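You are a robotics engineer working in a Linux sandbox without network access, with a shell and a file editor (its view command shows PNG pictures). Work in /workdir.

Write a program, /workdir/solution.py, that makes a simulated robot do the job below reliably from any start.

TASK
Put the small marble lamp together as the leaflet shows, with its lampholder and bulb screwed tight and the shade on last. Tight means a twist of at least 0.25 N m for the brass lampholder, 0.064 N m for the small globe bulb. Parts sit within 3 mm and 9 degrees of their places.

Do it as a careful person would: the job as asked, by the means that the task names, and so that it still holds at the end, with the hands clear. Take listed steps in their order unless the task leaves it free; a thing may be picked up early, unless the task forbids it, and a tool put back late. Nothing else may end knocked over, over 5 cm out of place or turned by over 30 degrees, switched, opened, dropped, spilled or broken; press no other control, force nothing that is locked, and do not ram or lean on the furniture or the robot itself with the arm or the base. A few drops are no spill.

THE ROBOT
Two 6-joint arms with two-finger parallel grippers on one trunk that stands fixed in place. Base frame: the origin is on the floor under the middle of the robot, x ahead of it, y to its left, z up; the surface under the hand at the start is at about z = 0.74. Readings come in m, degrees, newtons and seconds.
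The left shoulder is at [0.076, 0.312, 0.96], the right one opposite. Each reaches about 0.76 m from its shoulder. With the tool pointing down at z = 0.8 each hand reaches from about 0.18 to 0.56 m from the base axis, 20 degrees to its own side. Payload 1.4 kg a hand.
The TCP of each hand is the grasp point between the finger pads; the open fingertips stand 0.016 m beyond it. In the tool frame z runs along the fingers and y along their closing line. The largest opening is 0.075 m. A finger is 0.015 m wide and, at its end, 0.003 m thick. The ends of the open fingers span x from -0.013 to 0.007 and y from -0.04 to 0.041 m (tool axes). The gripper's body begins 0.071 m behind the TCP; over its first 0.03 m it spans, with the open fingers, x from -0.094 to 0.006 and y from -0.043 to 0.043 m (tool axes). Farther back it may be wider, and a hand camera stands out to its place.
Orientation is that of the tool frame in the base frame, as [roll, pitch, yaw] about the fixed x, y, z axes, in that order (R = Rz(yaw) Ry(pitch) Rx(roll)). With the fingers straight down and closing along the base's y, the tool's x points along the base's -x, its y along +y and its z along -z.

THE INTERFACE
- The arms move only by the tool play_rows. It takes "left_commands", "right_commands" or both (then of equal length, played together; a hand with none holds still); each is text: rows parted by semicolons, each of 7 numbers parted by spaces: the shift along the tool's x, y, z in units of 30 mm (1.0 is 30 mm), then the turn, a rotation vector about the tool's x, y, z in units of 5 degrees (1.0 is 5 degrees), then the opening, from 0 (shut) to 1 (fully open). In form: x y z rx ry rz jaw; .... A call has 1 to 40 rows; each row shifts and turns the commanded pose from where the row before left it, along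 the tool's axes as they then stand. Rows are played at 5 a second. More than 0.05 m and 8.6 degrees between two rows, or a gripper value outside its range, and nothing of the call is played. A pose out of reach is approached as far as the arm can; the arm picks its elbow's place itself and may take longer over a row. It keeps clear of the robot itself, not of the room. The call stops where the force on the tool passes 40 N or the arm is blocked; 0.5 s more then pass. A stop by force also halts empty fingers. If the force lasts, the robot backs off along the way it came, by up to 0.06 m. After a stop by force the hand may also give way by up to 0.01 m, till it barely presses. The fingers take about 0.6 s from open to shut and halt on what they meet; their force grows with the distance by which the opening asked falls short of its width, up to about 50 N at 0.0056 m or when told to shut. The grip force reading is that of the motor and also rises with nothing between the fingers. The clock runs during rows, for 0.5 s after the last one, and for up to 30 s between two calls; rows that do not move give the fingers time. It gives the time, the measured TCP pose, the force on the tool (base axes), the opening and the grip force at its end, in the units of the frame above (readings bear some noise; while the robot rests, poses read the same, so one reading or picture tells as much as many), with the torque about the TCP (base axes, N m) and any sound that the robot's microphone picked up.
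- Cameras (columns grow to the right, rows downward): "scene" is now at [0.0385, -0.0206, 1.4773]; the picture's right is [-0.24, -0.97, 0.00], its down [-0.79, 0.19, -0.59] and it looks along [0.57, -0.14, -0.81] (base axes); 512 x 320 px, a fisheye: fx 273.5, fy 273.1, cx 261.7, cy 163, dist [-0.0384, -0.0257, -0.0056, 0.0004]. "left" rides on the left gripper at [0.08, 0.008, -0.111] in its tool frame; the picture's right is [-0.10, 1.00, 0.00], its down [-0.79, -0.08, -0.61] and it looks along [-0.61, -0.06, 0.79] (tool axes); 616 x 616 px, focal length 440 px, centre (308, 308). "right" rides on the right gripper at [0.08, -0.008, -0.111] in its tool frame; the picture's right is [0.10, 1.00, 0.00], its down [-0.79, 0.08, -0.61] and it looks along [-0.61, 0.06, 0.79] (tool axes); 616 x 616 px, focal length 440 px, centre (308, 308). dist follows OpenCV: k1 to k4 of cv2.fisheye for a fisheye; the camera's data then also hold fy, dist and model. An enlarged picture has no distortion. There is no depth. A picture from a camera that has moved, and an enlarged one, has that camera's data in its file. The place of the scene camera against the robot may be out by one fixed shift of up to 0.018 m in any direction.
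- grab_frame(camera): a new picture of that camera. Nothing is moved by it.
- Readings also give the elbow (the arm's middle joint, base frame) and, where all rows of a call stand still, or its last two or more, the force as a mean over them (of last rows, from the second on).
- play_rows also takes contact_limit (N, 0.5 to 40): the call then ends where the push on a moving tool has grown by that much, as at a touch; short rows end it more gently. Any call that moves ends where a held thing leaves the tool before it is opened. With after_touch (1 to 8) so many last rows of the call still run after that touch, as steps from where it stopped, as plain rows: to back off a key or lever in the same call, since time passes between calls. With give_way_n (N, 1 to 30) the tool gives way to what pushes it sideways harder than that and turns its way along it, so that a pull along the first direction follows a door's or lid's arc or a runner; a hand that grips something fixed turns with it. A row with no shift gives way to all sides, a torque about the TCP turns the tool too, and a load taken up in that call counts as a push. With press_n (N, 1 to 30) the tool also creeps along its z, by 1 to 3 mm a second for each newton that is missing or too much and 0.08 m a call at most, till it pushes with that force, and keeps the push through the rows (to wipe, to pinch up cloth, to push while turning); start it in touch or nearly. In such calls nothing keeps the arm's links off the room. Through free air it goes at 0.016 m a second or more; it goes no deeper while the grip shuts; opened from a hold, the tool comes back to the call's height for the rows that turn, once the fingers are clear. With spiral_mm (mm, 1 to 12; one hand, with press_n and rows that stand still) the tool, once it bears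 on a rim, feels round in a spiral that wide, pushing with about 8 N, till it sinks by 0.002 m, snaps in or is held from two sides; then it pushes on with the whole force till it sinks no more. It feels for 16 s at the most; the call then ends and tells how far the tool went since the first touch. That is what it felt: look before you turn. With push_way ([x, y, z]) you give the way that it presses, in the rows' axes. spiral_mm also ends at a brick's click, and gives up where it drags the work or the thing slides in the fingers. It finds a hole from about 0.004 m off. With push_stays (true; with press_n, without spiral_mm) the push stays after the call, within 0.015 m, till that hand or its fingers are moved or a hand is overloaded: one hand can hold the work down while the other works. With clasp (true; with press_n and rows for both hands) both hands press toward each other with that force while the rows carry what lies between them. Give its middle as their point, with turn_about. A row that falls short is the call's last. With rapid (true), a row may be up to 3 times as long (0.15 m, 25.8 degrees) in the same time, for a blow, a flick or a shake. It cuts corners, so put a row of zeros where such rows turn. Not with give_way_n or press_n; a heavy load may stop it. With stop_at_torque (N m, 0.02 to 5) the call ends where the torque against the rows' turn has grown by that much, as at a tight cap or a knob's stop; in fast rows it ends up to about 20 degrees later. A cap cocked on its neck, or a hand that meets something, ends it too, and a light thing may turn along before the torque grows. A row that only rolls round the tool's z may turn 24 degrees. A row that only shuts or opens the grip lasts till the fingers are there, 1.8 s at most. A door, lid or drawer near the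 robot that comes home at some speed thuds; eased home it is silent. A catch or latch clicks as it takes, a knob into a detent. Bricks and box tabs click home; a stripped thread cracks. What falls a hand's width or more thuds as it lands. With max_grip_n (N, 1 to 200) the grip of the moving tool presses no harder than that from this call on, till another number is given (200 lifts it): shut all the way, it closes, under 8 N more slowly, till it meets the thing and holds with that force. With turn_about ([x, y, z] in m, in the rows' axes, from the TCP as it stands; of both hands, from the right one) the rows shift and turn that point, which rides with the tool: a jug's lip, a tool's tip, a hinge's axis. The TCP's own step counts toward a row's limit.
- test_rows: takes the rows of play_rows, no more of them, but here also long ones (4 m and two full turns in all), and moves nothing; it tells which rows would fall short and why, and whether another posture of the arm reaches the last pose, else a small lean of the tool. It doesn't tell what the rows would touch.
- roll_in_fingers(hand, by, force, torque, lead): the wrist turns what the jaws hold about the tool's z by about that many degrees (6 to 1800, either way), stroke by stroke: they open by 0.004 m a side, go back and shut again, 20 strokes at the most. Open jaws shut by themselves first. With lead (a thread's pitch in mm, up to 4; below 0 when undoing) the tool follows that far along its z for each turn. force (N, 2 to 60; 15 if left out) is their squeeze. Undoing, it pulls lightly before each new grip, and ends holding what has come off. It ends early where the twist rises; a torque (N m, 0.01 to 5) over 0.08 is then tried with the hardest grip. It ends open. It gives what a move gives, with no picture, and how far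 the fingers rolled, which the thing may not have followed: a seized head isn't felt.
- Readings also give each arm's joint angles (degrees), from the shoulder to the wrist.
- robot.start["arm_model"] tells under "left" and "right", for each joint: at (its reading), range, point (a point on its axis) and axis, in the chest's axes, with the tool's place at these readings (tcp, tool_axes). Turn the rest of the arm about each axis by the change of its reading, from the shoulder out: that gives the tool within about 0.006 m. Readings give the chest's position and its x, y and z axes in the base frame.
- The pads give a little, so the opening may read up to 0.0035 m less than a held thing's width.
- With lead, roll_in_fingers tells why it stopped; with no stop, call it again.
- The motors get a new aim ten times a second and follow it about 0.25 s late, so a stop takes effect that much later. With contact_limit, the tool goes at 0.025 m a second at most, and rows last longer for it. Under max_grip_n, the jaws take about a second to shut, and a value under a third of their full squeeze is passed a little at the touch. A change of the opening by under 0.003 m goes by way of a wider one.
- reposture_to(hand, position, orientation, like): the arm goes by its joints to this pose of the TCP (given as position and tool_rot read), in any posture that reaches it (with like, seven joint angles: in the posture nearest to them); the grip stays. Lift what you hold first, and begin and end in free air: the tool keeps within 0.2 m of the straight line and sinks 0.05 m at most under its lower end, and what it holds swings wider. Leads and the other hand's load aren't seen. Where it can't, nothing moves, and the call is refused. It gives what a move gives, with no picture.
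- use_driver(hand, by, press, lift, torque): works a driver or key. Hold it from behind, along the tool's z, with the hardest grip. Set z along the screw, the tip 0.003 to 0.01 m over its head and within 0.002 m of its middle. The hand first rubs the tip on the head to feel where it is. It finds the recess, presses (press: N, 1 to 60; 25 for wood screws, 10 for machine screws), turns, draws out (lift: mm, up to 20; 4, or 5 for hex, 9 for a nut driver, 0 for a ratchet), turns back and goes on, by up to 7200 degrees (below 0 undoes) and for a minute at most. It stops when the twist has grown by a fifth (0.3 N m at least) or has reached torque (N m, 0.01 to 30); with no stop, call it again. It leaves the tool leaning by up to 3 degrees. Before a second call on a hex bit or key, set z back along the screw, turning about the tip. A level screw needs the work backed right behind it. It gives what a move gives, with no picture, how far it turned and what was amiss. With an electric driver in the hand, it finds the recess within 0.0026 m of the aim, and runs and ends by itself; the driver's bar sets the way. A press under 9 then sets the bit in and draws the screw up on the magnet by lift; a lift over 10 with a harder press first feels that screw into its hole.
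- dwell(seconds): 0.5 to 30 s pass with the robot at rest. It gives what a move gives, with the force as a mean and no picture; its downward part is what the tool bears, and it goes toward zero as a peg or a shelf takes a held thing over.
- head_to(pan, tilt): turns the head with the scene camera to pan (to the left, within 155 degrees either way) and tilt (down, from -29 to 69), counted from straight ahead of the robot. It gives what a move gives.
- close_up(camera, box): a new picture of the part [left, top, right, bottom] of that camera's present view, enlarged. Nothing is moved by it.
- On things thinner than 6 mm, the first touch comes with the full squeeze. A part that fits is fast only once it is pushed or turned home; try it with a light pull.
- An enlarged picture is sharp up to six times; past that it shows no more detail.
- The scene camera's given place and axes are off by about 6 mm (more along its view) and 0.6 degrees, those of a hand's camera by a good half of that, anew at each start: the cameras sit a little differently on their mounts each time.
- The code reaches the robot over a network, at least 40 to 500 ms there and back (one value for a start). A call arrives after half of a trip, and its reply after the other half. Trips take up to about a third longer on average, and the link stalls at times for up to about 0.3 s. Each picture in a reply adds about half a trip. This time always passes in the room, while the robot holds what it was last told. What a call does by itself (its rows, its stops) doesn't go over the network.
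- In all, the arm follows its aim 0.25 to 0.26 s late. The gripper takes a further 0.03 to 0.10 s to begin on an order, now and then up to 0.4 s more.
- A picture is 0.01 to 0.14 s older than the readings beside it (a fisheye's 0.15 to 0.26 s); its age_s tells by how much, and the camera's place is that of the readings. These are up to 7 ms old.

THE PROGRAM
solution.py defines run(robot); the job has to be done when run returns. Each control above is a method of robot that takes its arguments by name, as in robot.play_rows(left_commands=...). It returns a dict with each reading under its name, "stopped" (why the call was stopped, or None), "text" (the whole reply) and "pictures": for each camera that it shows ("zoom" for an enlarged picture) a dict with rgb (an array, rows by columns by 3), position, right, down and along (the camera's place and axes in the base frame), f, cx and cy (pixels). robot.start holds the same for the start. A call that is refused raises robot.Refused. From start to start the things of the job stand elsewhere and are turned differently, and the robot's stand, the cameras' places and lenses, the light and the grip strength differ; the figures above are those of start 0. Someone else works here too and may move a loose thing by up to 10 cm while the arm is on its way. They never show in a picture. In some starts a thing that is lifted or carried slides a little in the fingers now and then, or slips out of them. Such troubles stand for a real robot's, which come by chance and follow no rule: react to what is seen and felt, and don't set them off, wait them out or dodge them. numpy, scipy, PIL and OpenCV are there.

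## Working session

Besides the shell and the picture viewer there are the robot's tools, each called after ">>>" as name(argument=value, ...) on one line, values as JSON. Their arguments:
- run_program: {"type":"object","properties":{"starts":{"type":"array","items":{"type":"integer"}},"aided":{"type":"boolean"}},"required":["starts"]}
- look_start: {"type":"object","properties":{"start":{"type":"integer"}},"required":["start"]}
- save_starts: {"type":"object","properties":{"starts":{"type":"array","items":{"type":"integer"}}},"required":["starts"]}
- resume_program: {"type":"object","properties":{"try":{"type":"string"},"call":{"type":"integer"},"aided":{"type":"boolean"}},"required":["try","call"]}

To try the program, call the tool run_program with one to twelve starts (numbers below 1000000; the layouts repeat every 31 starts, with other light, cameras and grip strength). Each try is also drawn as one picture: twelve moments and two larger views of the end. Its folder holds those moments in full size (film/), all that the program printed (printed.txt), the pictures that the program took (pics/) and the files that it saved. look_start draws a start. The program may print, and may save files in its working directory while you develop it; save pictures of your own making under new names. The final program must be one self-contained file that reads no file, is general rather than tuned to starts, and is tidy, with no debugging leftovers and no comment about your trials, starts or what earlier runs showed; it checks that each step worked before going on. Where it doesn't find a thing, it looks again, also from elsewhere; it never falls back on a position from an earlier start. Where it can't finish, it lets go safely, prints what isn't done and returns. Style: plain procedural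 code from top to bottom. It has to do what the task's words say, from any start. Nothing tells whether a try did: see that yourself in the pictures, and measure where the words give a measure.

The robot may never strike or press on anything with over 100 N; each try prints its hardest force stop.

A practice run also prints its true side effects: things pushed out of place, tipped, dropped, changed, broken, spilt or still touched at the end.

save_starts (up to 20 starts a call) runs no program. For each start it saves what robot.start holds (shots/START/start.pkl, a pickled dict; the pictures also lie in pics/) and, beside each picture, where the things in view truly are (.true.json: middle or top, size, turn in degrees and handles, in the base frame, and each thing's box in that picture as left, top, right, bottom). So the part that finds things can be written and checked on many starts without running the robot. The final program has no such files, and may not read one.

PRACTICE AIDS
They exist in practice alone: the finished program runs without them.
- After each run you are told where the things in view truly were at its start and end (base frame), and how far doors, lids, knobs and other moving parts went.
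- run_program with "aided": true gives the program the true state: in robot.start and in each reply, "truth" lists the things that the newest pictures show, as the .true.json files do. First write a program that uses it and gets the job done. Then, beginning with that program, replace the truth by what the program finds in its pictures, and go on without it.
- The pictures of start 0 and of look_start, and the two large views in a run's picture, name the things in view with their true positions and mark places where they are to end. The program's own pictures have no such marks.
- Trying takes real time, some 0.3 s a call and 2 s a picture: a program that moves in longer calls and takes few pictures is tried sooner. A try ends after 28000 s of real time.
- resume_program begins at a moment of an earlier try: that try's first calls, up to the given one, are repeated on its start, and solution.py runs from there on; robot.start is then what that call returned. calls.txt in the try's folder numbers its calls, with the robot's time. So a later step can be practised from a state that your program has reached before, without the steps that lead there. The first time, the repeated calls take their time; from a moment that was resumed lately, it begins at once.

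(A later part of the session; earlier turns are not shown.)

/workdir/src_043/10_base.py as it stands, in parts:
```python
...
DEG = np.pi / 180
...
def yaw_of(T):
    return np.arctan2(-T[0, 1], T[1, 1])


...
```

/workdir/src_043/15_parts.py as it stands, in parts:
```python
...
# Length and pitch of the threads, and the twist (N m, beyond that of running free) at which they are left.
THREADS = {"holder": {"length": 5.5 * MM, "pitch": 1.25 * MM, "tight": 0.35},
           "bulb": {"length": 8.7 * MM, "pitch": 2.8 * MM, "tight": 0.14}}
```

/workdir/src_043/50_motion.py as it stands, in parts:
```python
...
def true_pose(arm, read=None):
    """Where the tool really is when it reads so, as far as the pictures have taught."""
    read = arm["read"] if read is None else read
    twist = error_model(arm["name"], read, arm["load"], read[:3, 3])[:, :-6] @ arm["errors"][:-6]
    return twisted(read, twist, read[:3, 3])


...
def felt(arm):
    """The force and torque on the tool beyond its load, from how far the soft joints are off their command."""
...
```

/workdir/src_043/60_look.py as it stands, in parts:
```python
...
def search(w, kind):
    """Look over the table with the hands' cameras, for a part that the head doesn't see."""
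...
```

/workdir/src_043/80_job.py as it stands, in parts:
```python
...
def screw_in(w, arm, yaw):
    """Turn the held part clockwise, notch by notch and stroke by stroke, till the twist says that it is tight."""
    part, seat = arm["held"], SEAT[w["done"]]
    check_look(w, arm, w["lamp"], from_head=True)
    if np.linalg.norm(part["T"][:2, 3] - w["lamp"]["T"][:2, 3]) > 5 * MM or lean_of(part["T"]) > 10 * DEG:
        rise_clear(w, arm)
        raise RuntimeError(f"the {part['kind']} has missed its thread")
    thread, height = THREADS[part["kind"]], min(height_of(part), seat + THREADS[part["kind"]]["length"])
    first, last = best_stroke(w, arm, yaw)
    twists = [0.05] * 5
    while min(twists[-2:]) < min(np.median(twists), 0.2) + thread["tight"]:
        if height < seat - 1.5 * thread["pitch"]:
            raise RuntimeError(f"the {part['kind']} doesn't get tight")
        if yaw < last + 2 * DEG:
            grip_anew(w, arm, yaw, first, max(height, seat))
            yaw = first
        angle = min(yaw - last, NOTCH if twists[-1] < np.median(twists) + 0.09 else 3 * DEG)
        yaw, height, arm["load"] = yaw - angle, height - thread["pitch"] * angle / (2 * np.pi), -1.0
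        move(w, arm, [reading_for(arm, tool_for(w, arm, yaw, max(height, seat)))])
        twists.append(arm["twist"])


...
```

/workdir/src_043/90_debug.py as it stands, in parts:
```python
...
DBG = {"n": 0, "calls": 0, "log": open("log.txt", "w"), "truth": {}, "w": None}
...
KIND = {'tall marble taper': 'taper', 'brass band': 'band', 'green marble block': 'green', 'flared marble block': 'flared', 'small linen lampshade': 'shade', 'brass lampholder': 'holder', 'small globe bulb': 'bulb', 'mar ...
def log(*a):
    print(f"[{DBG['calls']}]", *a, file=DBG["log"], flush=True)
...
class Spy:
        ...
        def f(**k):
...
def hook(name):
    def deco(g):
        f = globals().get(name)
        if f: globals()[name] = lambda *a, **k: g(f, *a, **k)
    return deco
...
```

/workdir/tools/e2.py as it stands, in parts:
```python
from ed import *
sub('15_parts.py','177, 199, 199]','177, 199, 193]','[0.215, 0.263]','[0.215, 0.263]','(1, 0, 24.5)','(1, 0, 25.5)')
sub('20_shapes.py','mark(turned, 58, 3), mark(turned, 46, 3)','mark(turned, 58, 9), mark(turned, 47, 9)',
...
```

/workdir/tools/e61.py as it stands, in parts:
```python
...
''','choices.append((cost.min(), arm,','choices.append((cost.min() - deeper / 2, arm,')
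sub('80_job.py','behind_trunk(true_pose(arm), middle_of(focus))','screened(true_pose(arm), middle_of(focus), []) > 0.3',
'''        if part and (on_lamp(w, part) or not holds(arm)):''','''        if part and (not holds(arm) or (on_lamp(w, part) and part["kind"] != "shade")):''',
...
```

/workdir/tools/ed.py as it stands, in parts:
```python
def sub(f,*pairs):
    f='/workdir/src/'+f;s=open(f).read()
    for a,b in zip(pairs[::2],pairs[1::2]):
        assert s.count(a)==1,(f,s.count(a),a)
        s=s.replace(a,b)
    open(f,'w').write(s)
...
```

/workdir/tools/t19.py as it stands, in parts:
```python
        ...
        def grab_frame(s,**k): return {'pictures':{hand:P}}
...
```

```bash
cd /workdir && python3 - <<'E'
import glob,re,numpy as np
for b in ('040','041','042','043'):
    print(b)
    for d in sorted(glob.glob(f'runs/{b}_start*')):
        L=open(d+'/log.txt').read().split('\n')
        foot=[(i,re.search(r'TRUE \[(.*?)\] yaw (\S+)',l)) for i,l in enumerate(L) if re.search(r'look \w+ foot|    foot',l) and 'TRUE' in l]
        foot=[(i,[float(x) for x in m.group(1).split(',')][:2]+[float(m.group(2))]) for i,m in foot]
        sc=[i for i,l in enumerate(L) if 'screwed' in l and int(re.search(r'screwed (\d+)',l).group(1))>0]
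        s8=[i for i,l in enumerate(L) if '==== step 8' in l]
        if not s8: continue
        k=max(i for i in sc if i<s8[0])
        rows=[l for l in L[k-40:k] if ' Tz ' in l and float(re.search(r' g (\S+)',l).group(1))>5]
        Tz=[float(re.search(r'Tz (\S+)',l).group(1)) for l in rows]
        Te=[float(re.search(r' T \[(.*?)\]',l).group(1).split()[2]) for l in rows]
        pre=[f for i,f in foot if i<k][-1]
        print('  ',d[-8:],'foot pre',(np.array(pre)-foot[0][1]).round(3),'end',(np.array(foot[-1][1])-foot[0][1]).round(3),'Tz3 %.2f'%np.mean(Tz[-3:]),'Te max %.2f last %.2f'%(max(Te),Te[-1]),'n>0.2',sum(t>0.2 for t in Tz))
E
```

```text
040
   _start63 foot pre [0. 0. 0.] end [0. 0. 0.] Tz3 0.45 Te max 0.67 last 0.67 n>0.2 8
   _start65 foot pre [0. 0. 0.] end [0. 0. 0.] Tz3 0.48 Te max 0.67 last 0.65 n>0.2 6
   _start66 foot pre [0. 0. 0.] end [0. 0. 0.] Tz3 0.50 Te max 0.75 last 0.73 n>0.2 5
   _start67 foot pre [0. 0. 0.] end [0. 0. 0.] Tz3 0.38 Te max 0.63 last 0.63 n>0.2 7
   _start68 foot pre [0. 0. 0.] end [0. 0. 0.] Tz3 0.45 Te max 0.52 last 0.52 n>0.2 5
   _start70 foot pre [0. 0. 0.] end [0. 0. 0.] Tz3 0.39 Te max 0.68 last 0.67 n>0.2 5
   _start71 foot pre [0. 0. 0.] end [0. 0. 0.] Tz3 0.38 Te max 0.63 last 0.63 n>0.2 6
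   _start73 foot pre [0. 0. 0.] end [0. 0. 0.] Tz3 0.43 Te max 0.65 last 0.65 n>0.2 6
   _start74 foot pre [0. 0. 0.] end [0. 0. 0.] Tz3 0.45 Te max 0.55 last 0.51 n>0.2 8
   _start75 foot pre [0. 0. 0.] end [0. 0. 0.] Tz3 0.31 Te max 0.74 last 0.74 n>0.2 4
041
   start100 foot pre [0. 0. 0.] end [0. 0. 0.] Tz3 0.40 Te max 0.67 last 0.62 n>0.2 6
   start101 foot pre [0. 0. 0.] end [0. 0. 0.] Tz3 0.36 Te max 0.68 last 0.68 n>0.2 18
   start102 foot pre [0. 0. 0.] end [0. 0. 0.] Tz3 0.42 Te max 0.66 last 0.66 n>0.2 6
   start103 foot pre [0. 0. 0.] end [0. 0. 0.] Tz3 0.38 Te max 0.66 last 0.66 n>0.2 4
   start106 foot pre [0. 0. 0.] end [-0.002 -0.001 -1.   ] Tz3 0.49 Te max 0.66 last 0.62 n>0.2 5
   _start76 foot pre [0. 0. 0.] end [0. 0. 0.] Tz3 0.47 Te max 0.69 last 0.69 n>0.2 6
   _start77 foot pre [0. 0. 0.] end [0. 0. 0.] Tz3 0.39 Te max 0.49 last 0.02 n>0.2 5
   _start93 foot pre [0. 0. 0.] end [0. 0. 0.] Tz3 0.45 Te max 0.81 last 0.81 n>0.2 7
   _start95 foot pre [0. 0. 0.] end [0. 0. 0.] Tz3 0.39 Te max 0.64 last 0.60 n>0.2 11
   _start96 foot pre [0. 0. 0.] end [0. 0. 0.] Tz3 0.40 Te max 0.83 last 0.83 n>0.2 2
   _start97 foot pre [0. 0. 0.] end [-0.001  0.     0.   ] Tz3 0.51 Te max 0.54 last 0.51 n>0.2 6
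   _start98 foot pre [0. 0. 0.] end [0. 0. 0.] Tz3 0.39 Te max 0.43 last 0.43 n>0.2 3
042
   start104 foot pre [0. 0. 0.] end [0. 0. 0.] Tz3 0.45 Te max 0.48 last 0.47 n>0.2 7
   start105 foot pre [0. 0. 0.] end [0. 0. 0.] Tz3 0.43 Te max 0.55 last 0.54 n>0.2 10
   start107 foot pre [0. 0. 0.] end [0. 0. 0.] Tz3 0.40 Te max 0.53 last 0.53 n>0.2 4
   start108 foot pre [0. 0. 0.] end [0. 0. 0.] Tz3 0.37 Te max 0.73 last 0.73 n>0.2 4
   start124 foot pre [0. 0. 0.] end [0. 0. 0.] Tz3 0.37 Te max 0.60 last 0.60 n>0.2 8
   start126 foot pre [0. 0. 0.] end [0. 0. 0.] Tz3 0.41 Te max 0.65 last 0.65 n>0.2 7
   start127 foot pre [0. 0. 0.] end [0. 0. 0.] Tz3 0.45 Te max 0.58 last 0.53 n>0.2 5
   start128 foot pre [0. 0. 0.] end [0. 0. 0.] Tz3 0.38 Te max 0.54 last 0.48 n>0.2 6
   start134 foot pre [0. 0. 0.] end [0. 0. 0.] Tz3 0.43 Te max 0.69 last 0.62 n>0.2 7
   start137 foot pre [0. 0. 0.] end [0. 0. 0.] Tz3 0.39 Te max 0.54 last 0.52 n>0.2 6
   _start94 foot pre [0. 0. 0.] end [0. 0. 0.] Tz3 0.30 Te max 0.80 last 0.80 n>0.2 2
   _start99 foot pre [0. 0. 0.] end [0. 0. 0.] Tz3 0.48 Te max 0.79 last 0.79 n>0.2 7
043
   start125 foot pre [0. 0. 0.] end [0. 0. 0.] Tz3 0.49 Te max 0.83 last 0.83 n>0.2 9
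   start129 foot pre [0. 0. 0.] end [-2.e-03 -3.e-03 -3.e+00] Tz3 0.38 Te max 0.77 last 0.67 n>0.2 15
   start130 foot pre [0. 0. 0.] end [0. 0. 0.] Tz3 0.36 Te max 0.52 last 0.33 n>0.2 2
   start131 foot pre [0. 0. 0.] end [0. 0. 0.] Tz3 0.34 Te max 0.61 last 0.61 n>0.2 2
   start132 foot pre [0. 0. 0.] end [0. 0. 0.] Tz3 0.54 Te max 0.87 last 0.87 n>0.2 6
   start133 foot pre [0. 0. 0.] end [0. 0. 0.] Tz3 0.47 Te max 0.80 last 0.78 n>0.2 20
   start135 foot pre [0. 0. 0.] end [0. 0. 0.] Tz3 0.50 Te max 0.74 last 0.74 n>0.2 10
   start136 foot pre [0. 0. 0.] end [0. 0. 0.] Tz3 0.53 Te max 0.72 last 0.60 n>0.2 14
   start138 foot pre [0. 0. 0.] end [0. 0. 0.] Tz3 0.44 Te max 0.61 last 0.61 n>0.2 7
   start139 foot pre [0. 0. 0.] end [0. 0. 0.] Tz3 0.44 Te max 0.65 last 0.65 n>0.2 5
   start155 foot pre [0. 0. 0.] end [0. 0. 0.] Tz3 0.55 Te max 0.91 last 0.91 n>0.2 13
   start157 foot pre [0. 0. 0.] end [0. 0. 0.] Tz3 0.43 Te max 0.56 last 0.43 n>0.2 8
```

```bash
cd /workdir && grep -E "^\[(52[5-9]|53[0-9]|54[0-4])\]" runs/043_start130/log.txt | cut -c1-170; echo; grep -E "^\[(52[5-9]|53[0-9]|54[0-9]|55[0-7])\]" runs/043_start129/log.txt | cut -c1-200; grep -E "look \w+ foot" runs/043_start129/log.txt | sed -E 's/ look.*TRUE//' | tail -9;  grep -E "look \w+ foot|screwed" runs/041_start106/log.txt | sed -E 's/ look.*TRUE//' | tail -12
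```

```text
[525]      r t702 n2 true [ 397.  -128.1  965.3] yaw 1.1 lag [-1.3  0.3  0.5 -0.1 -0.2  0.3] F [-0.7  0.2  0.4] T [-0.07 -0.11  0.01] Tz 0.02 o 59.9 g 0.1 
[526]      r t706 n14 true [ 403.4 -134.2  964.1] yaw 90.8 lag [-1.4  0.6 -0.1 -0.4 -0.3  0. ] F [-0.5  1.1 -0.4] T [-0.17 -0.15 -0.17] Tz -0.02 o 59.9 g 0.1 
[527]      r t708 n2 true [ 404.9 -134.5  964.5] yaw 91.0 lag [ 0.1  0.3  0.4 -0.2 -0.6  0.2] F [-0.2  0.4 -0.1] T [-0.09 -0.08 -0.02] Tz -0.05 o 38.9 g 32.9 {'max_grip_n
[528]      r t709 n1 true [ 403.4 -134.5  965. ] yaw 76.3 lag [ 0.5  0.1  1.   0.2 -0.7  0.5] F [ 0.  -0.6  0.3] T [ 0.09 -0.03  0.14] Tz 0.05 o 38.9 g 32.6 
[529]      r t710 n1 true [ 401.8 -133.   964.7] yaw 61.7 lag [ 0.7  0.9  0.7 -0.  -0.6  0.9] F [ 0.1 -0.3  0.1] T [-0.01  0.01  0.19] Tz 0.09 o 38.9 g 32.9 
[530]      r t711 n1 true [ 400.5 -132.3  964.7] yaw 46.6 lag [ 0.9  0.5  0.7 -0.1 -0.6  0.8] F [ 0.2 -0.3  0.1] T [-0.   -0.    0.17] Tz 0.05 o 38.9 g 33.1 
[531]      r t712 n1 true [ 399.5 -131.3  964.6] yaw 31.4 lag [ 1.2 -0.   0.7 -0.3 -0.2  0.6] F [ 0.3 -0.4  0.2] T [-0.02  0.05  0.15] Tz 0.09 o 38.9 g 32.6 
[532]      r t713 n1 true [ 398.6 -129.8  964.8] yaw 16.1 lag [ 1.  -0.4  0.9 -0.2 -0.7  0.3] F [ 0.3 -0.2 -0.1] T [-0.01 -0.09  0.09] Tz 0.17 o 38.9 g 32.6 
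[533]      r t714 n1 true [ 398.5 -129.7  964.4] yaw 13.7 lag [ 1.1 -0.6  0.6 -0.2 -0.9  0.9] F [ 0.8 -0.7 -0.5] T [ 0.11 -0.12  0.29] Tz 0.11 o 38.9 g 33.5 
[534]      r t715 n1 true [ 398.5 -128.4  964.5] yaw 1.5 lag [ 1.3 -0.9  0.7 -0.4 -0.7  0.7] F [ 0.8 -0.7 -0.3] T [ 0.05 -0.09  0.26] Tz 0.12 o 38.9 g 33.6 
[535]      r t716 n2 true [ 397.9 -129.   963.8] yaw 1.1 lag [-0.4 -0.5 -0.3 -0.2 -0.3  0.3] F [ 0.1 -0.1 -0.2] T [-0.01 -0.11  0.07] Tz 0.02 o 59.9 g 0.1 
[536]      r t720 n14 true [ 403.5 -134.5  965.3] yaw 90.7 lag [-1.3  0.3  1.5 -0.1 -0.3 -0.1] F [-0.6  0.6  0.2] T [-0.11 -0.14 -0.17] Tz -0.04 o 59.9 g 0.1 
[537]      r t722 n2 true [ 404.7 -133.7  965.3] yaw 90.9 lag [-0.1  1.1  1.5 -0.1 -0.3  0.2] F [-0.3  0.7  0.3] T [-0.15 -0.06 -0.06] Tz 0.03 o 39.3 g 32.7 {'max_grip_n'
[538]      r t722 n1 true [ 402.9 -132.4  965.2] yaw 76.7 lag [-0.   2.2  1.5  0.3 -0.7  0.9] F [-0.1  0.2  0.2] T [-0.03 -0.04  0.14] Tz 0.2 o 39.1 g 32.4 
[539]      r t723 n1 true [ 403.2 -133.2  965. ] yaw 74.4 lag [ 0.6  1.2  1.3  0.3 -0.8  1.6] F [ 0.1 -1.4  0.7] T [0.11 0.1  0.52] Tz 0.42 o 39.1 g 32.8 
[540]      r t724 n1 true [ 402.3 -132.3  965.5] yaw 71.2 lag [ 0.   2.   1.8  0.3 -0.7  1.4] F [-0.1 -0.5  0.5] T [-0.02  0.02  0.33] Tz 0.45 o 39.1 g 32.5 
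[540] screwed 100 median 0.07 last [0.05, 0.09, 0.17, 0.11, 0.12, 0.2, 0.42, 0.45]
[541]      r t725 n2 true [ 400.4 -130.8  963.7] yaw 70.4 lag [-1.7  1.6 -1.5  0.1 -0.1  0.6] F [-0.1  0.6 -0.8] T [ 0.01 -0.07  0.05] Tz 0.07 o 64.3 g 0.1 
[542]      r t726 n2 true [ 400.8 -130.6  987.5] yaw 70.3 lag [-1.3  1.8 -4.  -0.   0.1  0.5] F [ 0.4  1.2 -1.8] T [ 0.01 -0.07  0.01] Tz 0.05 o 64.3 g 0.1 
[544] look right holder True cpu 0.1 [('holder', '0.97/263', '0.89/137')] tool [ 0.9 -0.7  0.5  0.   0.  -0. ] focus [ 0.1 -0.2  1.9  0. ]  TRUE [0.405, -0.13, 0.936] yaw
[544] ==== step 8 bulb

[525]      r t642 n2 true [402.1 -80.7 960.1] yaw 0.7 lag [ 0.7 -0.3  0.9  0.2 -0.5  0. ] F [ 0.1 -0.1 -0.1] T [ 0.04 -0.11  0.04] Tz -0.02 o 59.9 g 0.1 
[526]      r t645 n14 true [405.  -84.8 959.9] yaw 90.6 lag [-0.9  1.   1.   0.2 -0.2 -0.1] F [-0.4  0.7 -0. ] T [-0.02 -0.11 -0.16] Tz -0.03 o 59.9 g 0.1 
[527]      r t647 n2 true [405.5 -85.2 959.9] yaw 90.6 lag [-0.3  0.5  1.   0.2 -0.3 -0. ] F [-0.2  0.3  0. ] T [ 0.01 -0.08 -0.1 ] Tz 0.0 o 41.9 g 31.7 {'max_grip_n': 35}
[528]      r t648 n1 true [404.1 -83.9 960.2] yaw 76.0 lag [-0.2  1.9  1.3  0.4 -0.3  0.3] F [-0.1  0.5  0.1] T [-0.03 -0.03 -0.01] Tz 0.06 o 41.9 g 31.6 
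[529]      r t649 n1 true [403.8 -83.9 959.7] yaw 61.5 lag [ 1.   1.5  0.8  0.2 -0.4  0.9] F [ 0.5 -0.3  0. ] T [0.03 0.07 0.22] Tz 0.03 o 41.9 g 31.6 
[530]      r t650 n1 true [402.9 -83.4 960. ] yaw 46.3 lag [ 1.5  1.2  1.2  0.3 -0.5  0.7] F [ 0.7 -0.4 -0.1] T [0.12 0.06 0.21] Tz 0.07 o 42.2 g 31.5 
[531]      r t651 n1 true [402.1 -82.1 959.9] yaw 31.4 lag [ 1.8  1.6  1.1  0.1 -0.4  0.8] F [ 0.8 -0.1 -0.2] T [0.05 0.05 0.19] Tz 0.14 o 42.2 g 31.7 
[532]      r t652 n1 true [401.7 -81.5 959.8] yaw 16.5 lag [ 2.3  0.7  1.2  0.2 -0.8  0.9] F [ 1.4 -0.5 -0.6] T [ 0.14 -0.    0.31] Tz 0.12 o 42.2 g 31.6 
[533]      r t653 n1 true [401.5 -80.5 959.8] yaw 1.6 lag [ 2.6  0.3  1.3  0.1 -0.8  1. ] F [ 1.6 -0.7 -0.6] T [ 0.14 -0.06  0.41] Tz 0.25 o 42.2 g 31.8 
[534]      r t654 n2 true [401.5 -80.7 960.9] yaw 0.9 lag [ 0.1 -0.1  1.  -0.3 -0.2  0.2] F [-0.2 -0.   0.4] T [-0.06 -0.    0.03] Tz 0.02 o 59.7 g 0.1 
[535]      r t658 n14 true [405.  -86.5 958.6] yaw 90.8 lag [-0.8 -0.9 -0.1  0.1 -0.1  0.2] F [-0.1 -0.5  0. ] T [ 0.06 -0.03  0.06] Tz 0.01 o 59.7 g 0.1 
[536]      r t659 n2 true [405.6 -85.8 958.7] yaw 90.8 lag [-0.2 -0.  -0.   0.1 -0.1  0.2] F [-0.  -0.2 -0. ] T [ 0.02 -0.01  0.06] Tz 0.07 o 42.1 g 31.8 {'max_grip_n': 35}
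[537]      r t660 n1 true [405.5 -86.  958.6] yaw 88.6 lag [ 0.  -0.2 -0.2  0.3 -0.1  0.9] F [ 0.3 -1.3  0.3] T [0.14 0.12 0.38] Tz 0.12 o 42.1 g 31.7 
[538]      r t661 n1 true [404.  -84.9 958.6] yaw 74.2 lag [-0.   0.8 -0.2  0.4 -0.4  1.6] F [ 0.6 -1.3  0.1] T [0.19 0.12 0.49] Tz 0.24 o 42.1 g 31.6 
[539]      r t662 n1 true [403.6 -84.6 958.7] yaw 71.7 lag [-0.   1.1 -0.2  0.2 -0.3  2. ] F [ 0.6 -1.5  0.2] T [0.12 0.17 0.61] Tz 0.23 o 42.1 g 32.2 
[540]      r t663 n1 true [403.5 -84.6 958.6] yaw 68.4 lag [ 0.1  1.  -0.2  0.3 -0.5  1.8] F [ 0.7 -1.3  0. ] T [0.18 0.13 0.53] Tz 0.29 o 42.1 g 31.7 
[541]      r t664 n1 true [403.2 -84.3 958.7] yaw 65.5 lag [ 0.1  1.2 -0.1  0.2 -0.5  1.9] F [ 0.7 -1.3  0. ] T [0.13 0.13 0.54] Tz 0.36 o 42.1 g 32.0 
[542]      r t664 n1 true [402.9 -84.3 958.5] yaw 62.3 lag [ 0.1  1.1 -0.2  0.4 -0.7  1.7] F [ 0.7 -0.9 -0.3] T [0.19 0.04 0.44] Tz 0.41 o 42.1 g 32.4 
[543]      r t665 n1 true [402.8 -84.9 958.7] yaw 60.0 lag [ 0.3  0.4  0.  -0.1 -1.   2.3] F [ 0.8 -1.6 -0. ] T [0.18 0.08 0.62] Tz 0.41 o 42.0 g 32.9 
[544]      r t666 n1 true [402.1 -85.  958.8] yaw 56.9 lag [ 0.   0.2  0.  -0.3 -1.   2.3] F [ 0.6 -1.5  0.1] T [0.11 0.04 0.58] Tz 0.41 o 42.1 g 32.8 
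[545]      r t667 n1 true [402.1 -85.1 958.7] yaw 54.4 lag [ 0.3 -0.1 -0.1 -0.3 -0.8  2.7] F [ 1.  -2.2  0.2] T [0.18 0.15 0.77] Tz 0.43 o 42.1 g 32.6 
[546]      r t668 n1 true [402.6 -84.4 958.8] yaw 51.3 lag [ 1.1  0.5  0.1 -0.2 -0.8  2.6] F [ 1.3 -1.9 -0. ] T [0.21 0.15 0.73] Tz 0.38 o 42.0 g 32.9 
[547]      r t668 n1 true [403.  -82.6 958.8] yaw 47.8 lag [ 1.6  2.2  0.1 -0.3 -0.9  2.1] F [ 1.1 -0.4 -0.5] T [0.01 0.07 0.47] Tz 0.39 o 42.2 g 31.1 
[548]      r t669 n1 true [403.4 -82.6 958.5] yaw 44.7 lag [ 2.2  2.  -0.1 -0.4 -0.9  2. ] F [ 1.5 -0.3 -0.9] T [0.04 0.05 0.47] Tz 0.3 o 41.8 g 30.3 
[549]      r t670 n1 true [403.  -82.5 958.8] yaw 41.9 lag [ 2.   1.8  0.2 -0.1 -1.2  2.2] F [ 1.6 -0.6 -0.9] T [0.13 0.   0.53] Tz 0.3 o 41.7 g 29.2 
[550]      r t671 n1 true [404.4 -82.1 959. ] yaw 37.3 lag [ 3.7  2.   0.5  0.3 -0.9  0.6] F [ 1.7  0.4 -1.2] T [0.07 0.02 0.18] Tz 0.05 o 40.6 g 29.1 
[551]      r t673 n1 true [403.6 -81.5 958.9] yaw 23.8 lag [ 3.9  1.4  0.4 -0.3 -1.2  2.1] F [ 2.7 -0.9 -1.4] T [0.18 0.04 0.63] Tz 0.49 o 39.6 g 32.8 
[552]      r t674 n1 true [402.8 -82.2 958.9] yaw 20.9 lag [ 3.4  0.4  0.3 -0.7 -0.7  2.2] F [ 2.4 -1.3 -0.9] T [0.17 0.13 0.67] Tz 0.59 o 39.6 g 33.4 
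[552] screwed 112 median 0.07 last [0.43, 0.38, 0.39, 0.3, 0.3, 0.05, 0.49, 0.59]
[553]      r t675 n2 true [402.5 -82.5 960. ] yaw 18.9 lag [-0.2 -0.2  1.1 -0.1 -0.1  0.3] F [-0.3 -0.4  0.6] T [0.01 0.02 0.07] Tz 0.05 o 63.4 g 0.1 
[554]      r t676 n2 true [401.4 -82.4 987.1] yaw 18.8 lag [-1.3 -0.1 -1.9 -0.4  0.4  0.1] F [-0.2  0.3 -0.3] T [-0.06 -0.01 -0.04] Tz 0.0 o 63.4 g 0.1 
[556] look right holder True cpu 0.1 [('holder', '0.85/249', '0.86/161')] tool [-0.4  1.4 -0.9  0.   0.2  0.1] focus [-0.4 -1.1 -0.  -0.3]  TRUE [0.403, -0.083, 0.936] yaw 135.0 tilt 0 z [0.917, 0.955
[556] ==== step 8 bulb
[557]      r t683 n28 true [ 242.9 -421.8  838.3] yaw -104.7 lag [-0.  -0.7 -0.9  0.2 -0.1  0.3] F [ 0.  -2.5 -2.5] T [ 0.17 -0.07  0.27] Tz 0.0 o 62.8 g 0.0 
[341] [0.405, -0.08, 0.835] yaw -90.0 tilt 0 z [0.74, 0.931] diff [-0.2  0.2 -0. ]
[379] [0.405, -0.08, 0.835] yaw -90.0 tilt 0 z [0.74, 0.931] diff [-0.2  0.2 -0. ]
[382] [0.405, -0.08, 0.835] yaw -90.0 tilt 0 z [0.74, 0.931] diff [-0.2  0.2 -0. ]
[392] [0.405, -0.08, 0.835] yaw -90.0 tilt 0 z [0.74, 0.931] diff [-0.2  0.2 -0. ]
[571] [0.403, -0.083, 0.835] yaw -93.0 tilt 0 z [0.74, 0.931] diff [ 1.8  3.2 12.5]
[576] [0.403, -0.083, 0.835] yaw -93.0 tilt 0 z [0.74, 0.931] diff [ 1.8  3.2 12.5]
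[586] [0.403, -0.083, 0.835] yaw -93.0 tilt 0 z [0.74, 0.931] diff [ 1.8  3.2 12.5]
[713] [0.403, -0.083, 0.835] yaw -93.0 tilt 0 z [0.74, 0.931] diff [ 1.8  3.2 36.5]
[719] [0.403, -0.083, 0.835] yaw -93.0 tilt 0 z [0.74, 0.931] diff [ 1.8  3.2 36.5]
[485] [0.455, -0.03, 0.835] yaw -90.0 tilt 0 z [0.74, 0.931] diff [-1.3 18.4 -0. ]
[489] [0.455, -0.03, 0.835] yaw -90.0 tilt 0 z [0.74, 0.931] diff [-1.3 18.4 -0. ]
[496] [0.455, -0.03, 0.835] yaw -90.0 tilt 0 z [0.74, 0.931] diff [-1.3 18.4 -0. ]
[661] screwed 111 median 0.07 last [0.34, 0.38, 0.15, 0.26, 0.2, 0.15, 0.71, 0.6]
[680] [0.454, -0.031, 0.835] yaw -91.0 tilt 0 z [0.74, 0.931] diff [-0.3 19.4 12.5]
[687] [0.454, -0.031, 0.835] yaw -91.0 tilt 0 z [0.74, 0.931] diff [-0.3 19.4 12.5]
[693] [0.454, -0.031, 0.835] yaw -91.0 tilt 0 z [0.74, 0.931] diff [-0.3 19.4 12.5]
[704] [0.454, -0.031, 0.835] yaw -91.0 tilt 0 z [0.74, 0.931] diff [-0.3 19.4 12.5]
[814] screwed 73 median 0.05 last [0.04, 0.08, 0.06, 0.08, 0.12, 0.11, 0.51, 0.26]
[833] [0.453, -0.031, 0.835] yaw -91.0 tilt 0 z [0.74, 0.931] diff [ 0.7 19.4 36.4]
[838] [0.453, -0.031, 0.835] yaw -91.0 tilt 0 z [0.74, 0.931] diff [ 0.7 19.4 36.4]
[843] [0.453, -0.031, 0.835] yaw -91.0 tilt 0 z [0.74, 0.931] diff [ 0.7 19.4 36.4]
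```

```bash
cd /workdir/tools && python3 - <<'E'
from ed import *
sub('15_parts.py','"tight": 0.35','"tight": 0.3')
sub('80_job.py','''while min(twists[-2:]) < min''','''while min(*twists[-2:], np.mean(twists[-4:])) < min''')
E
cat > /workdir/src/x10.py <<'E'

@hook("play")
def _(f, w, arm, commands, **k):
    out = f(w, arm, commands, **k)
    tw = DBG.get("twists", [])
    if DBG.get("screwing") and arm["held"] and len(commands) == 1 and len(tw) > (92 if arm["held"]["kind"] == "holder" else 69):
        r = w["robot"].grab_frame(camera=arm["name"])
        t = [t for t in r.get("truth") or [] if KIND.get(t["name"]) == arm["held"]["kind"]]
        log("CURVE", arm["held"]["kind"], f"hand {yaw_of(true_pose(arm))/DEG:.1f} part", t[0]["yaw"] if t else None, "Tz", arm["twist"], "Te", felt(arm)[5].round(2), "o", arm["opening"])
    return out
@hook("screw_in")
def _(f, w, arm, yaw):
    DBG["screwing"] = True
    try: return f(w, arm, yaw)
    finally: DBG["screwing"] = False
E
cd /workdir && tools/build.sh src/x10.py
```

```text
(no output)
```

>>> run_program(starts=[156,158,159,160,161,162,163,164,165,166,168,169], aided=true)

```text
start 156: the program ran to its end; ended at 1234 s after 610 calls; force stops 0; side effects: none; picture: runs/044_start156/film.png
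truly, at the start (base frame, m): tall marble taper middle [0.423, 0.469, 0.77], turned 144.0 degrees; brass band middle [0.49, 0.365, 0.757], turned -90.0 degrees; brass band middle [0.49, 0.295, 0.757], turned -90.0 degrees; brass band middle [0.49, 0.225, 0.757], turned -90.0 degrees; green marble block middle [0.252, 0.089, 0.747], turned 93.0 degrees; green marble block middle [0.609, 0.276, 0.747], turned -12.0 degrees; flared marble block middle [0.261, -0.001, 0.765], turned 99.0 degrees; small linen lampshade middle [0.612, -0.254, 0.785], turned 98.0 degrees; brass lampholder middle [0.242, -0.243, 0.759], turned -146.0 degrees; small globe bulb middle [0.315, -0.094, 0.772], turned 22.0 degrees; marble lamp foot middle [0.405, 0.02, 0.835], turned -90.0 degrees
truly, at the end (base frame, m): tall marble taper middle [0.405, 0.02, 0.794], turned 90.0 degrees; brass band middle [0.359, 0.203, 0.759], turned 98.0 degrees; green marble block middle [0.405, 0.02, 0.855], turned -180.0 degrees; flared marble block middle [0.261, -0.001, 0.765], turned 99.0 degrees; small linen lampshade middle [0.612, -0.254, 0.785], turned 98.0 degrees; brass lampholder middle [0.242, -0.243, 0.759], turned -146.0 degrees; small globe bulb middle [0.315, -0.094, 0.772], turned 22.0 degrees
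After 3 of 10 parts: the left arm stopped: stopped in row 16 (left hand): the held thing left the tool; the commanded pose is now the measured one.
After 4 of 10 parts: the green isn't between the fingers.
After 5 of 10 parts: the band isn't in sight.
After 5 of 10 parts: the band isn't in sight.
After 5 of 10 parts: the band isn't in sight.
After 5 of 10 parts: the band isn't in sight.
After 5 of 10 parts: the band isn't in sight.
After 5 of 10 parts: the band isn't in sight.
After 5 of 10 parts: the band isn't in sight.
After 5 of 10 parts: the band isn't in sight.
After 5 of 10 parts: the band isn't in sight.
After 5 of 10 parts: the band isn't in sight.
After 5 of 10 parts: the band isn't in sight.
After 5 of 10 parts: the band isn't in sight.
Not fitted: band, flared, holder, bulb, shade.

start 158: the program ran to its end; ended at 1079 s after 753 calls; force stops 0; side effects: none; picture: runs/044_start158/film.png
truly, at the start (base frame, m): tall marble taper middle [0.47, 0.381, 0.77], turned 87.0 degrees; brass band middle [0.49, 0.265, 0.757], turned -90.0 degrees; brass band middle [0.49, 0.195, 0.757], turned -90.0 degrees; brass band middle [0.49, 0.125, 0.757], turned -90.0 degrees; green marble block middle [0.533, 0.001, 0.747], turned 178.0 degrees; green marble block middle [0.32, 0.282, 0.747], turned -22.0 degrees; flared marble block middle [0.276, -0.105, 0.765], turned 40.0 degrees; small linen lampshade middle [0.465, -0.344, 0.785], turned -112.0 degrees; brass lampholder middle [0.265, -0.368, 0.759], turned 21.0 degrees; small globe bulb middle [0.253, -0.45, 0.772], turned 62.0 degrees; marble lamp foot middle [0.405, -0.08, 0.835], turned -90.0 degrees
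truly, at the end (base frame, m): tall marble taper middle [0.405, -0.08, 0.794], turned -1.0 degrees; brass band middle [0.405, -0.08, 0.864], turned 179.0 degrees; brass band middle [0.405, -0.08, 0.826], turned 179.0 degrees; green marble block middle [0.405, -0.08, 0.855], turned 179.0 degrees; green marble block middle [0.405, -0.08, 0.836], turned 179.0 degrees; flared marble block middle [0.405, -0.08, 0.892], turned -1.0 degrees; small linen lampshade middle [0.405, -0.079, 0.978], turned -89.0 degrees; brass lampholder middle [0.405, -0.08, 0.936], turned 164.0 degrees; small globe bulb middle [0.405, -0.08, 0.971], turned -117.0 degrees; model shelf middle [0.355, 0.905, 0.757], turned 0.0 degrees
After 9 of 10 parts: the shade isn't where it should be.
The lamp is put together.

start 159: the program ran to its end; ended at 1061 s after 718 calls; force stops 0; side effects: none; picture: runs/044_start159/film.png
truly, at the start (base frame, m): tall marble taper middle [0.346, 0.059, 0.77], turned 69.0 degrees; brass band middle [0.44, 0.265, 0.757], turned -90.0 degrees; brass band middle [0.44, 0.195, 0.757], turned -90.0 degrees; brass band middle [0.44, 0.125, 0.757], turned -90.0 degrees; green marble block middle [0.328, 0.244, 0.747], turned -40.0 degrees; green marble block middle [0.303, 0.17, 0.747], turned -29.0 degrees; flared marble block middle [0.281, -0.31, 0.765], turned -69.0 degrees; small linen lampshade middle [0.434, -0.281, 0.785], turned -32.0 degrees; brass lampholder middle [0.263, -0.218, 0.759], turned 64.0 degrees; small globe bulb middle [0.53, -0.456, 0.772], turned -118.0 degrees; marble lamp foot middle [0.355, -0.08, 0.835], turned -90.0 degrees; leaflet middle [0.67, 0.019, 0.873], turned -87.0 degrees
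truly, at the end (base frame, m): tall marble taper middle [0.354, -0.08, 0.794], turned 90.0 degrees; brass band middle [0.355, -0.08, 0.864], turned 178.0 degrees; green marble block middle [0.355, -0.08, 0.855], turned -1.0 degrees; flared marble block middle [0.355, -0.08, 0.892], turned 89.0 degrees; small linen lampshade middle [0.355, -0.081, 0.978], turned 30.0 degrees; brass lampholder middle [0.355, -0.08, 0.936], turned 38.0 degrees; small globe bulb middle [0.355, -0.08, 0.971], turned -13.0 degrees; model shelf middle [0.305, 0.905, 0.757], turned 0.0 degrees
The lamp is put together.

start 160: the program ran to its end; ended at 922 s after 714 calls; force stops 0; side effects: none; picture: runs/044_start160/film.png
truly, at the start (base frame, m): tall marble taper middle [0.346, 0.367, 0.77], turned 157.0 degrees; brass band middle [0.49, 0.265, 0.757], turned -90.0 degrees; brass band middle [0.49, 0.195, 0.757], turned -90.0 degrees; brass band middle [0.49, 0.125, 0.757], turned -90.0 degrees; green marble block middle [0.311, 0.24, 0.747], turned -43.0 degrees; green marble block middle [0.387, 0.208, 0.747], turned 82.0 degrees; flared marble block middle [0.331, 0.095, 0.765], turned -38.0 degrees; small linen lampshade middle [0.465, -0.253, 0.785], turned -90.0 degrees; brass lampholder middle [0.257, -0.051, 0.759], turned 175.0 degrees; marble lamp foot middle [0.405, -0.08, 0.835], turned -90.0 degrees
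truly, at the end (base frame, m): tall marble taper middle [0.405, -0.081, 0.794], turned 0.0 degrees; brass band middle [0.405, -0.081, 0.826], turned 180.0 degrees; brass band middle [0.405, -0.081, 0.864], turned 180.0 degrees; green marble block middle [0.405, -0.081, 0.836], turned 90.0 degrees; flared marble block middle [0.405, -0.08, 0.892], turned -89.0 degrees; small linen lampshade middle [0.405, -0.08, 0.978], turned -90.0 degrees; brass lampholder middle [0.405, -0.08, 0.936], turned 154.0 degrees; small globe bulb middle [0.405, -0.08, 0.971], turned 150.0 degrees
The lamp is put together.

start 161: the program ran to its end; ended at 895 s after 732 calls; force stops 0; side effects: none; picture: runs/044_start161/film.png
truly, at the start (base frame, m): tall marble taper middle [0.312, 0.083, 0.77], turned -75.0 degrees; brass band middle [0.49, 0.215, 0.757], turned -90.0 degrees; brass band middle [0.49, 0.145, 0.757], turned -90.0 degrees; brass band middle [0.49, 0.075, 0.757], turned -90.0 degrees; green marble block middle [0.241, -0.13, 0.747], turned -14.0 degrees; green marble block middle [0.346, 0.298, 0.747], turned -91.0 degrees; flared marble block middle [0.285, -0.299, 0.765], turned -1.0 degrees; small linen lampshade middle [0.528, -0.433, 0.785], turned -56.0 degrees; brass lampholder middle [0.474, -0.249, 0.759], turned -109.0 degrees; small globe bulb middle [0.357, -0.376, 0.772], turned -104.0 degrees; marble lamp foot middle [0.405, -0.13, 0.835], turned -90.0 degrees
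truly, at the end (base frame, m): tall marble taper middle [0.405, -0.13, 0.794], turned -91.0 degrees; brass band middle [0.405, -0.13, 0.826], turned 179.0 degrees; brass band middle [0.405, -0.13, 0.845], turned 0.0 degrees; green marble block middle [0.405, -0.13, 0.836], turned -1.0 degrees; flared marble block middle [0.406, -0.13, 0.892], turned 0.0 degrees; small linen lampshade middle [0.404, -0.131, 0.978], turned 31.0 degrees; brass lampholder middle [0.405, -0.13, 0.936], turned -50.0 degrees; small globe bulb middle [0.405, -0.13, 0.971], turned -31.0 degrees; model shelf middle [0.355, 0.855, 0.757], turned 0.0 degrees
The lamp is put together.

start 162: the program ran to its end; ended at 915 s after 758 calls; force stops 0; side effects: none; picture: runs/044_start162/film.png
truly, at the start (base frame, m): tall marble taper middle [0.346, 0.366, 0.77], turned 23.0 degrees; brass band middle [0.54, 0.365, 0.757], turned -90.0 degrees; brass band middle [0.54, 0.295, 0.757], turned -90.0 degrees; brass band middle [0.54, 0.225, 0.757], turned -90.0 degrees; green marble block middle [0.399, 0.21, 0.747], turned 102.0 degrees; green marble block middle [0.45, 0.346, 0.747], turned 168.0 degrees; flared marble block middle [0.326, 0.17, 0.765], turned -46.0 degrees; small linen lampshade middle [0.476, -0.218, 0.785], turned 93.0 degrees; brass lampholder middle [0.331, -0.05, 0.759], turned -4.0 degrees; small globe bulb middle [0.314, -0.17, 0.772], turned -56.0 degrees; marble lamp foot middle [0.455, 0.02, 0.835], turned -90.0 degrees
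truly, at the end (base frame, m): tall marble taper middle [0.455, 0.02, 0.794], turned 0.0 degrees; brass band middle [0.455, 0.019, 0.826], turned 179.0 degrees; brass band middle [0.455, 0.019, 0.845], turned 180.0 degrees; brass band middle [0.455, 0.02, 0.864], turned 179.0 degrees; green marble block middle [0.454, 0.019, 0.836], turned 89.0 degrees; flared marble block middle [0.455, 0.02, 0.892], turned 179.0 degrees; small linen lampshade middle [0.454, 0.021, 0.978], turned 153.0 degrees; brass lampholder middle [0.455, 0.02, 0.936], turned 13.0 degrees; small globe bulb middle [0.455, 0.02, 0.971], turned -42.0 degrees
The lamp is put together.

start 163: the program ran to its end; ended at 1065 s after 870 calls; force stops 0; side effects: none; picture: runs/044_start163/film.png
truly, at the start (base frame, m): tall marble taper middle [0.329, 0.054, 0.77], turned -63.0 degrees; brass band middle [0.54, 0.315, 0.757], turned -90.0 degrees; brass band middle [0.54, 0.175, 0.757], turned -90.0 degrees; green marble block middle [0.45, 0.119, 0.747], turned -141.0 degrees; green marble block middle [0.317, 0.16, 0.747], turned 4.0 degrees; flared marble block middle [0.489, -0.159, 0.765], turned 68.0 degrees; small linen lampshade middle [0.474, -0.317, 0.785], turned 40.0 degrees; brass lampholder middle [0.314, -0.201, 0.759], turned 89.0 degrees; small globe bulb middle [0.286, -0.413, 0.772], turned 170.0 degrees; marble lamp foot middle [0.455, -0.03, 0.835], turned -90.0 degrees
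truly, at the end (base frame, m): tall marble taper middle [0.456, -0.03, 0.794], turned -91.0 degrees; brass band middle [0.456, -0.03, 0.826], turned 179.0 degrees; brass band middle [0.456, -0.03, 0.845], turned 179.0 degrees; brass band middle [0.455, -0.03, 0.864], turned 179.0 degrees; green marble block middle [0.455, -0.03, 0.836], turned 180.0 degrees; green marble block middle [0.455, -0.03, 0.855], turned 0.0 degrees; flared marble block middle [0.455, -0.03, 0.891], turned 178.0 degrees; small linen lampshade middle [0.454, -0.029, 0.977], turned 149.0 degrees; brass lampholder middle [0.455, -0.03, 0.935], turned 148.0 degrees; small globe bulb middle [0.455, -0.03, 0.971], turned -25.0 degrees
After 7 of 10 parts: the holder doesn't go down.
The lamp is put together.

start 164: the program ran to its end; ended at 940 s after 760 calls; force stops 0; side effects: none; picture: runs/044_start164/film.png
truly, at the start (base frame, m): tall marble taper middle [0.345, 0.125, 0.77], turned -117.0 degrees; brass band middle [0.54, 0.315, 0.757], turned -90.0 degrees; brass band middle [0.54, 0.245, 0.757], turned -90.0 degrees; brass band middle [0.54, 0.175, 0.757], turned -90.0 degrees; green marble block middle [0.455, 0.266, 0.747], turned -163.0 degrees; green marble block middle [0.394, 0.402, 0.747], turned -165.0 degrees; flared marble block middle [0.342, 0.034, 0.765], turned 6.0 degrees; small linen lampshade middle [0.588, -0.354, 0.785], turned -151.0 degrees; brass lampholder middle [0.319, -0.074, 0.759], turned -84.0 degrees; small globe bulb middle [0.344, -0.29, 0.772], turned -163.0 degrees; marble lamp foot middle [0.455, -0.03, 0.835], turned -90.0 degrees
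truly, at the end (base frame, m): tall marble taper middle [0.455, -0.03, 0.794], turned -91.0 degrees; brass band middle [0.455, -0.03, 0.864], turned 180.0 degrees; brass band middle [0.456, -0.03, 0.845], turned 180.0 degrees; brass band middle [0.455, -0.03, 0.826], turned 179.0 degrees; green marble block middle [0.455, -0.03, 0.836], turned 89.0 degrees; flared marble block middle [0.456, -0.03, 0.892], turned 0.0 degrees; small linen lampshade middle [0.455, -0.03, 0.978], turned -85.0 degrees; brass lampholder middle [0.455, -0.03, 0.936], turned 27.0 degrees; small globe bulb middle [0.455, -0.03, 0.971], turned -44.0 degrees
The lamp is put together.

start 165: the program ran to its end; ended at 942 s after 779 calls; force stops 0; side effects: none; picture: runs/044_start165/film.png
truly, at the start (base frame, m): tall marble taper middle [0.264, 0.313, 0.77], turned -133.0 degrees; brass band middle [0.49, 0.315, 0.757], turned -90.0 degrees; brass band middle [0.49, 0.245, 0.757], turned -90.0 degrees; brass band middle [0.49, 0.175, 0.757], turned -90.0 degrees; green marble block middle [0.387, 0.22, 0.747], turned -102.0 degrees; green marble block middle [0.284, 0.229, 0.747], turned 97.0 degrees; flared marble block middle [0.273, 0.017, 0.765], turned 124.0 degrees; small linen lampshade middle [0.567, -0.385, 0.785], turned -165.0 degrees; brass lampholder middle [0.329, -0.188, 0.759], turned 41.0 degrees; small globe bulb middle [0.262, -0.102, 0.772], turned 48.0 degrees; marble lamp foot middle [0.405, -0.03, 0.835], turned -90.0 degrees
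truly, at the end (base frame, m): tall marble taper middle [0.405, -0.03, 0.794], turned 0.0 degrees; brass band middle [0.405, -0.03, 0.826], turned 179.0 degrees; brass band middle [0.405, -0.03, 0.864], turned 179.0 degrees; green marble block middle [0.405, -0.031, 0.836], turned 90.0 degrees; small linen lampshade middle [0.404, -0.031, 0.978], turned -88.0 degrees; brass lampholder middle [0.405, -0.03, 0.936], turned -10.0 degrees; small globe bulb middle [0.405, -0.03, 0.971], turned 17.0 degrees
The lamp is put together.

start 166: the program ran to its end; ended at 1128 s after 755 calls; force stops 0; side effects: none; picture: runs/044_start166/film.png
truly, at the start (base frame, m): tall marble taper middle [0.278, -0.011, 0.77], turned -151.0 degrees; brass band middle [0.49, 0.265, 0.757], turned -90.0 degrees; brass band middle [0.49, 0.195, 0.757], turned -90.0 degrees; brass band middle [0.49, 0.125, 0.757], turned -90.0 degrees; green marble block middle [0.517, 0.012, 0.747], turned -166.0 degrees; green marble block middle [0.247, 0.143, 0.747], turned 159.0 degrees; flared marble block middle [0.364, 0.058, 0.765], turned -8.0 degrees; small linen lampshade middle [0.531, -0.497, 0.785], turned 91.0 degrees; brass lampholder middle [0.255, -0.219, 0.759], turned -101.0 degrees; small globe bulb middle [0.496, -0.212, 0.772], turned -25.0 degrees; marble lamp foot middle [0.405, -0.08, 0.835], turned -90.0 degrees
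truly, at the end (base frame, m): tall marble taper middle [0.405, -0.08, 0.794], turned 180.0 degrees; brass band middle [0.405, -0.08, 0.845], turned 179.0 degrees; brass band middle [0.405, -0.081, 0.826], turned 179.0 degrees; brass band middle [0.405, -0.081, 0.864], turned 179.0 degrees; green marble block middle [0.405, -0.08, 0.855], turned 179.0 degrees; green marble block middle [0.405, -0.081, 0.836], turned 179.0 degrees; small linen lampshade middle [0.403, -0.08, 0.978], turned 150.0 degrees; brass lampholder middle [0.405, -0.08, 0.936], turned -137.0 degrees; small globe bulb middle [0.405, -0.08, 0.971], turned 81.0 degrees; model shelf middle [0.355, 0.905, 0.757], turned 0.0 degrees
After 4 of 10 parts: the green isn't where it should be.
The lamp is put together.

start 168: the program ran to its end; ended at 1285 s after 605 calls; force stops 0; side effects: none; picture: runs/044_start168/film.png
truly, at the start (base frame, m): tall marble taper middle [0.609, -0.007, 0.77], turned -150.0 degrees; brass band middle [0.54, 0.245, 0.757], turned -90.0 degrees; brass band middle [0.54, 0.175, 0.757], turned -90.0 degrees; green marble block middle [0.284, 0.158, 0.747], turned -2.0 degrees; green marble block middle [0.357, 0.355, 0.747], turned 179.0 degrees; flared marble block middle [0.413, -0.268, 0.765], turned -94.0 degrees; small linen lampshade middle [0.549, -0.297, 0.785], turned -86.0 degrees; brass lampholder middle [0.314, 0.047, 0.759], turned -127.0 degrees; small globe bulb middle [0.556, -0.171, 0.772], turned 69.0 degrees; marble lamp foot middle [0.455, -0.03, 0.835], turned -90.0 degrees
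truly, at the end (base frame, m): tall marble taper middle [0.455, -0.03, 0.794], turned 179.0 degrees; brass band middle [0.579, 0.316, 0.751], turned -90.0 degrees; green marble block middle [0.455, -0.03, 0.855], turned 0.0 degrees; flared marble block middle [0.413, -0.268, 0.765], turned -94.0 degrees; small linen lampshade middle [0.549, -0.297, 0.785], turned -86.0 degrees; brass lampholder middle [0.314, 0.047, 0.759], turned -127.0 degrees; small globe bulb middle [0.556, -0.171, 0.772], turned 69.0 degrees
After 2 of 10 parts: the left arm stopped: stopped in row 11 (left hand): the held thing left the tool; the commanded pose is now the measured one.
After 5 of 10 parts: the left arm stopped: stopped in row 10 (left hand): the held thing left the tool; the commanded pose is now the measured one.
After 5 of 10 parts: the band isn't where it should be.
After 5 of 10 parts: the band isn't in sight.
After 5 of 10 parts: the band isn't where it should be.
After 5 of 10 parts: the band isn't in sight.
After 5 of 10 parts: the band isn't in sight.
After 5 of 10 parts: the band isn't in sight.
After 5 of 10 parts: the band isn't in sight.
After 5 of 10 parts: the band isn't in sight.
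After 5 of 10 parts: the band isn't where it should be.
After 5 of 10 parts: the band isn't in sight.
After 5 of 10 parts: the band isn't in sight.
Not fitted: band, flared, holder, bulb, shade.

start 169: the program ran to its end; ended at 1253 s after 790 calls; force stops 0; side effects: none; picture: runs/044_start169/film.png
truly, at the start (base frame, m): tall marble taper middle [0.357, 0.012, 0.77], turned 121.0 degrees; brass band middle [0.44, 0.215, 0.757], turned -90.0 degrees; brass band middle [0.44, 0.145, 0.757], turned -90.0 degrees; brass band middle [0.44, 0.075, 0.757], turned -90.0 degrees; green marble block middle [0.39, 0.316, 0.747], turned -39.0 degrees; green marble block middle [0.274, 0.116, 0.747], turned 88.0 degrees; flared marble block middle [0.47, -0.084, 0.765], turned 58.0 degrees; small linen lampshade middle [0.29, -0.342, 0.785], turned -107.0 degrees; brass lampholder middle [0.21, -0.183, 0.759], turned 132.0 degrees; small globe bulb middle [0.471, -0.468, 0.772], turned 138.0 degrees; marble lamp foot middle [0.355, -0.13, 0.835], turned -90.0 degrees; leaflet middle [0.656, 0.006, 0.873], turned -81.0 degrees
truly, at the end (base frame, m): tall marble taper middle [0.355, -0.131, 0.794], turned 90.0 degrees; brass band middle [0.355, -0.131, 0.826], turned 180.0 degrees; green marble block middle [0.355, -0.13, 0.836], turned 89.0 degrees; flared marble block middle [0.355, -0.131, 0.892], turned 90.0 degrees; small linen lampshade middle [0.356, -0.13, 0.978], turned 31.0 degrees; brass lampholder middle [0.355, -0.13, 0.936], turned 125.0 degrees; small globe bulb middle [0.355, -0.13, 0.971], turned -57.0 degrees; model shelf middle [0.305, 0.855, 0.757], turned 0.0 degrees; model end panel middle [0.43, 0.838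, 0.782], turned -180.0 degrees
After 2 of 10 parts: the green isn't where it should be.
The lamp is put together.
```

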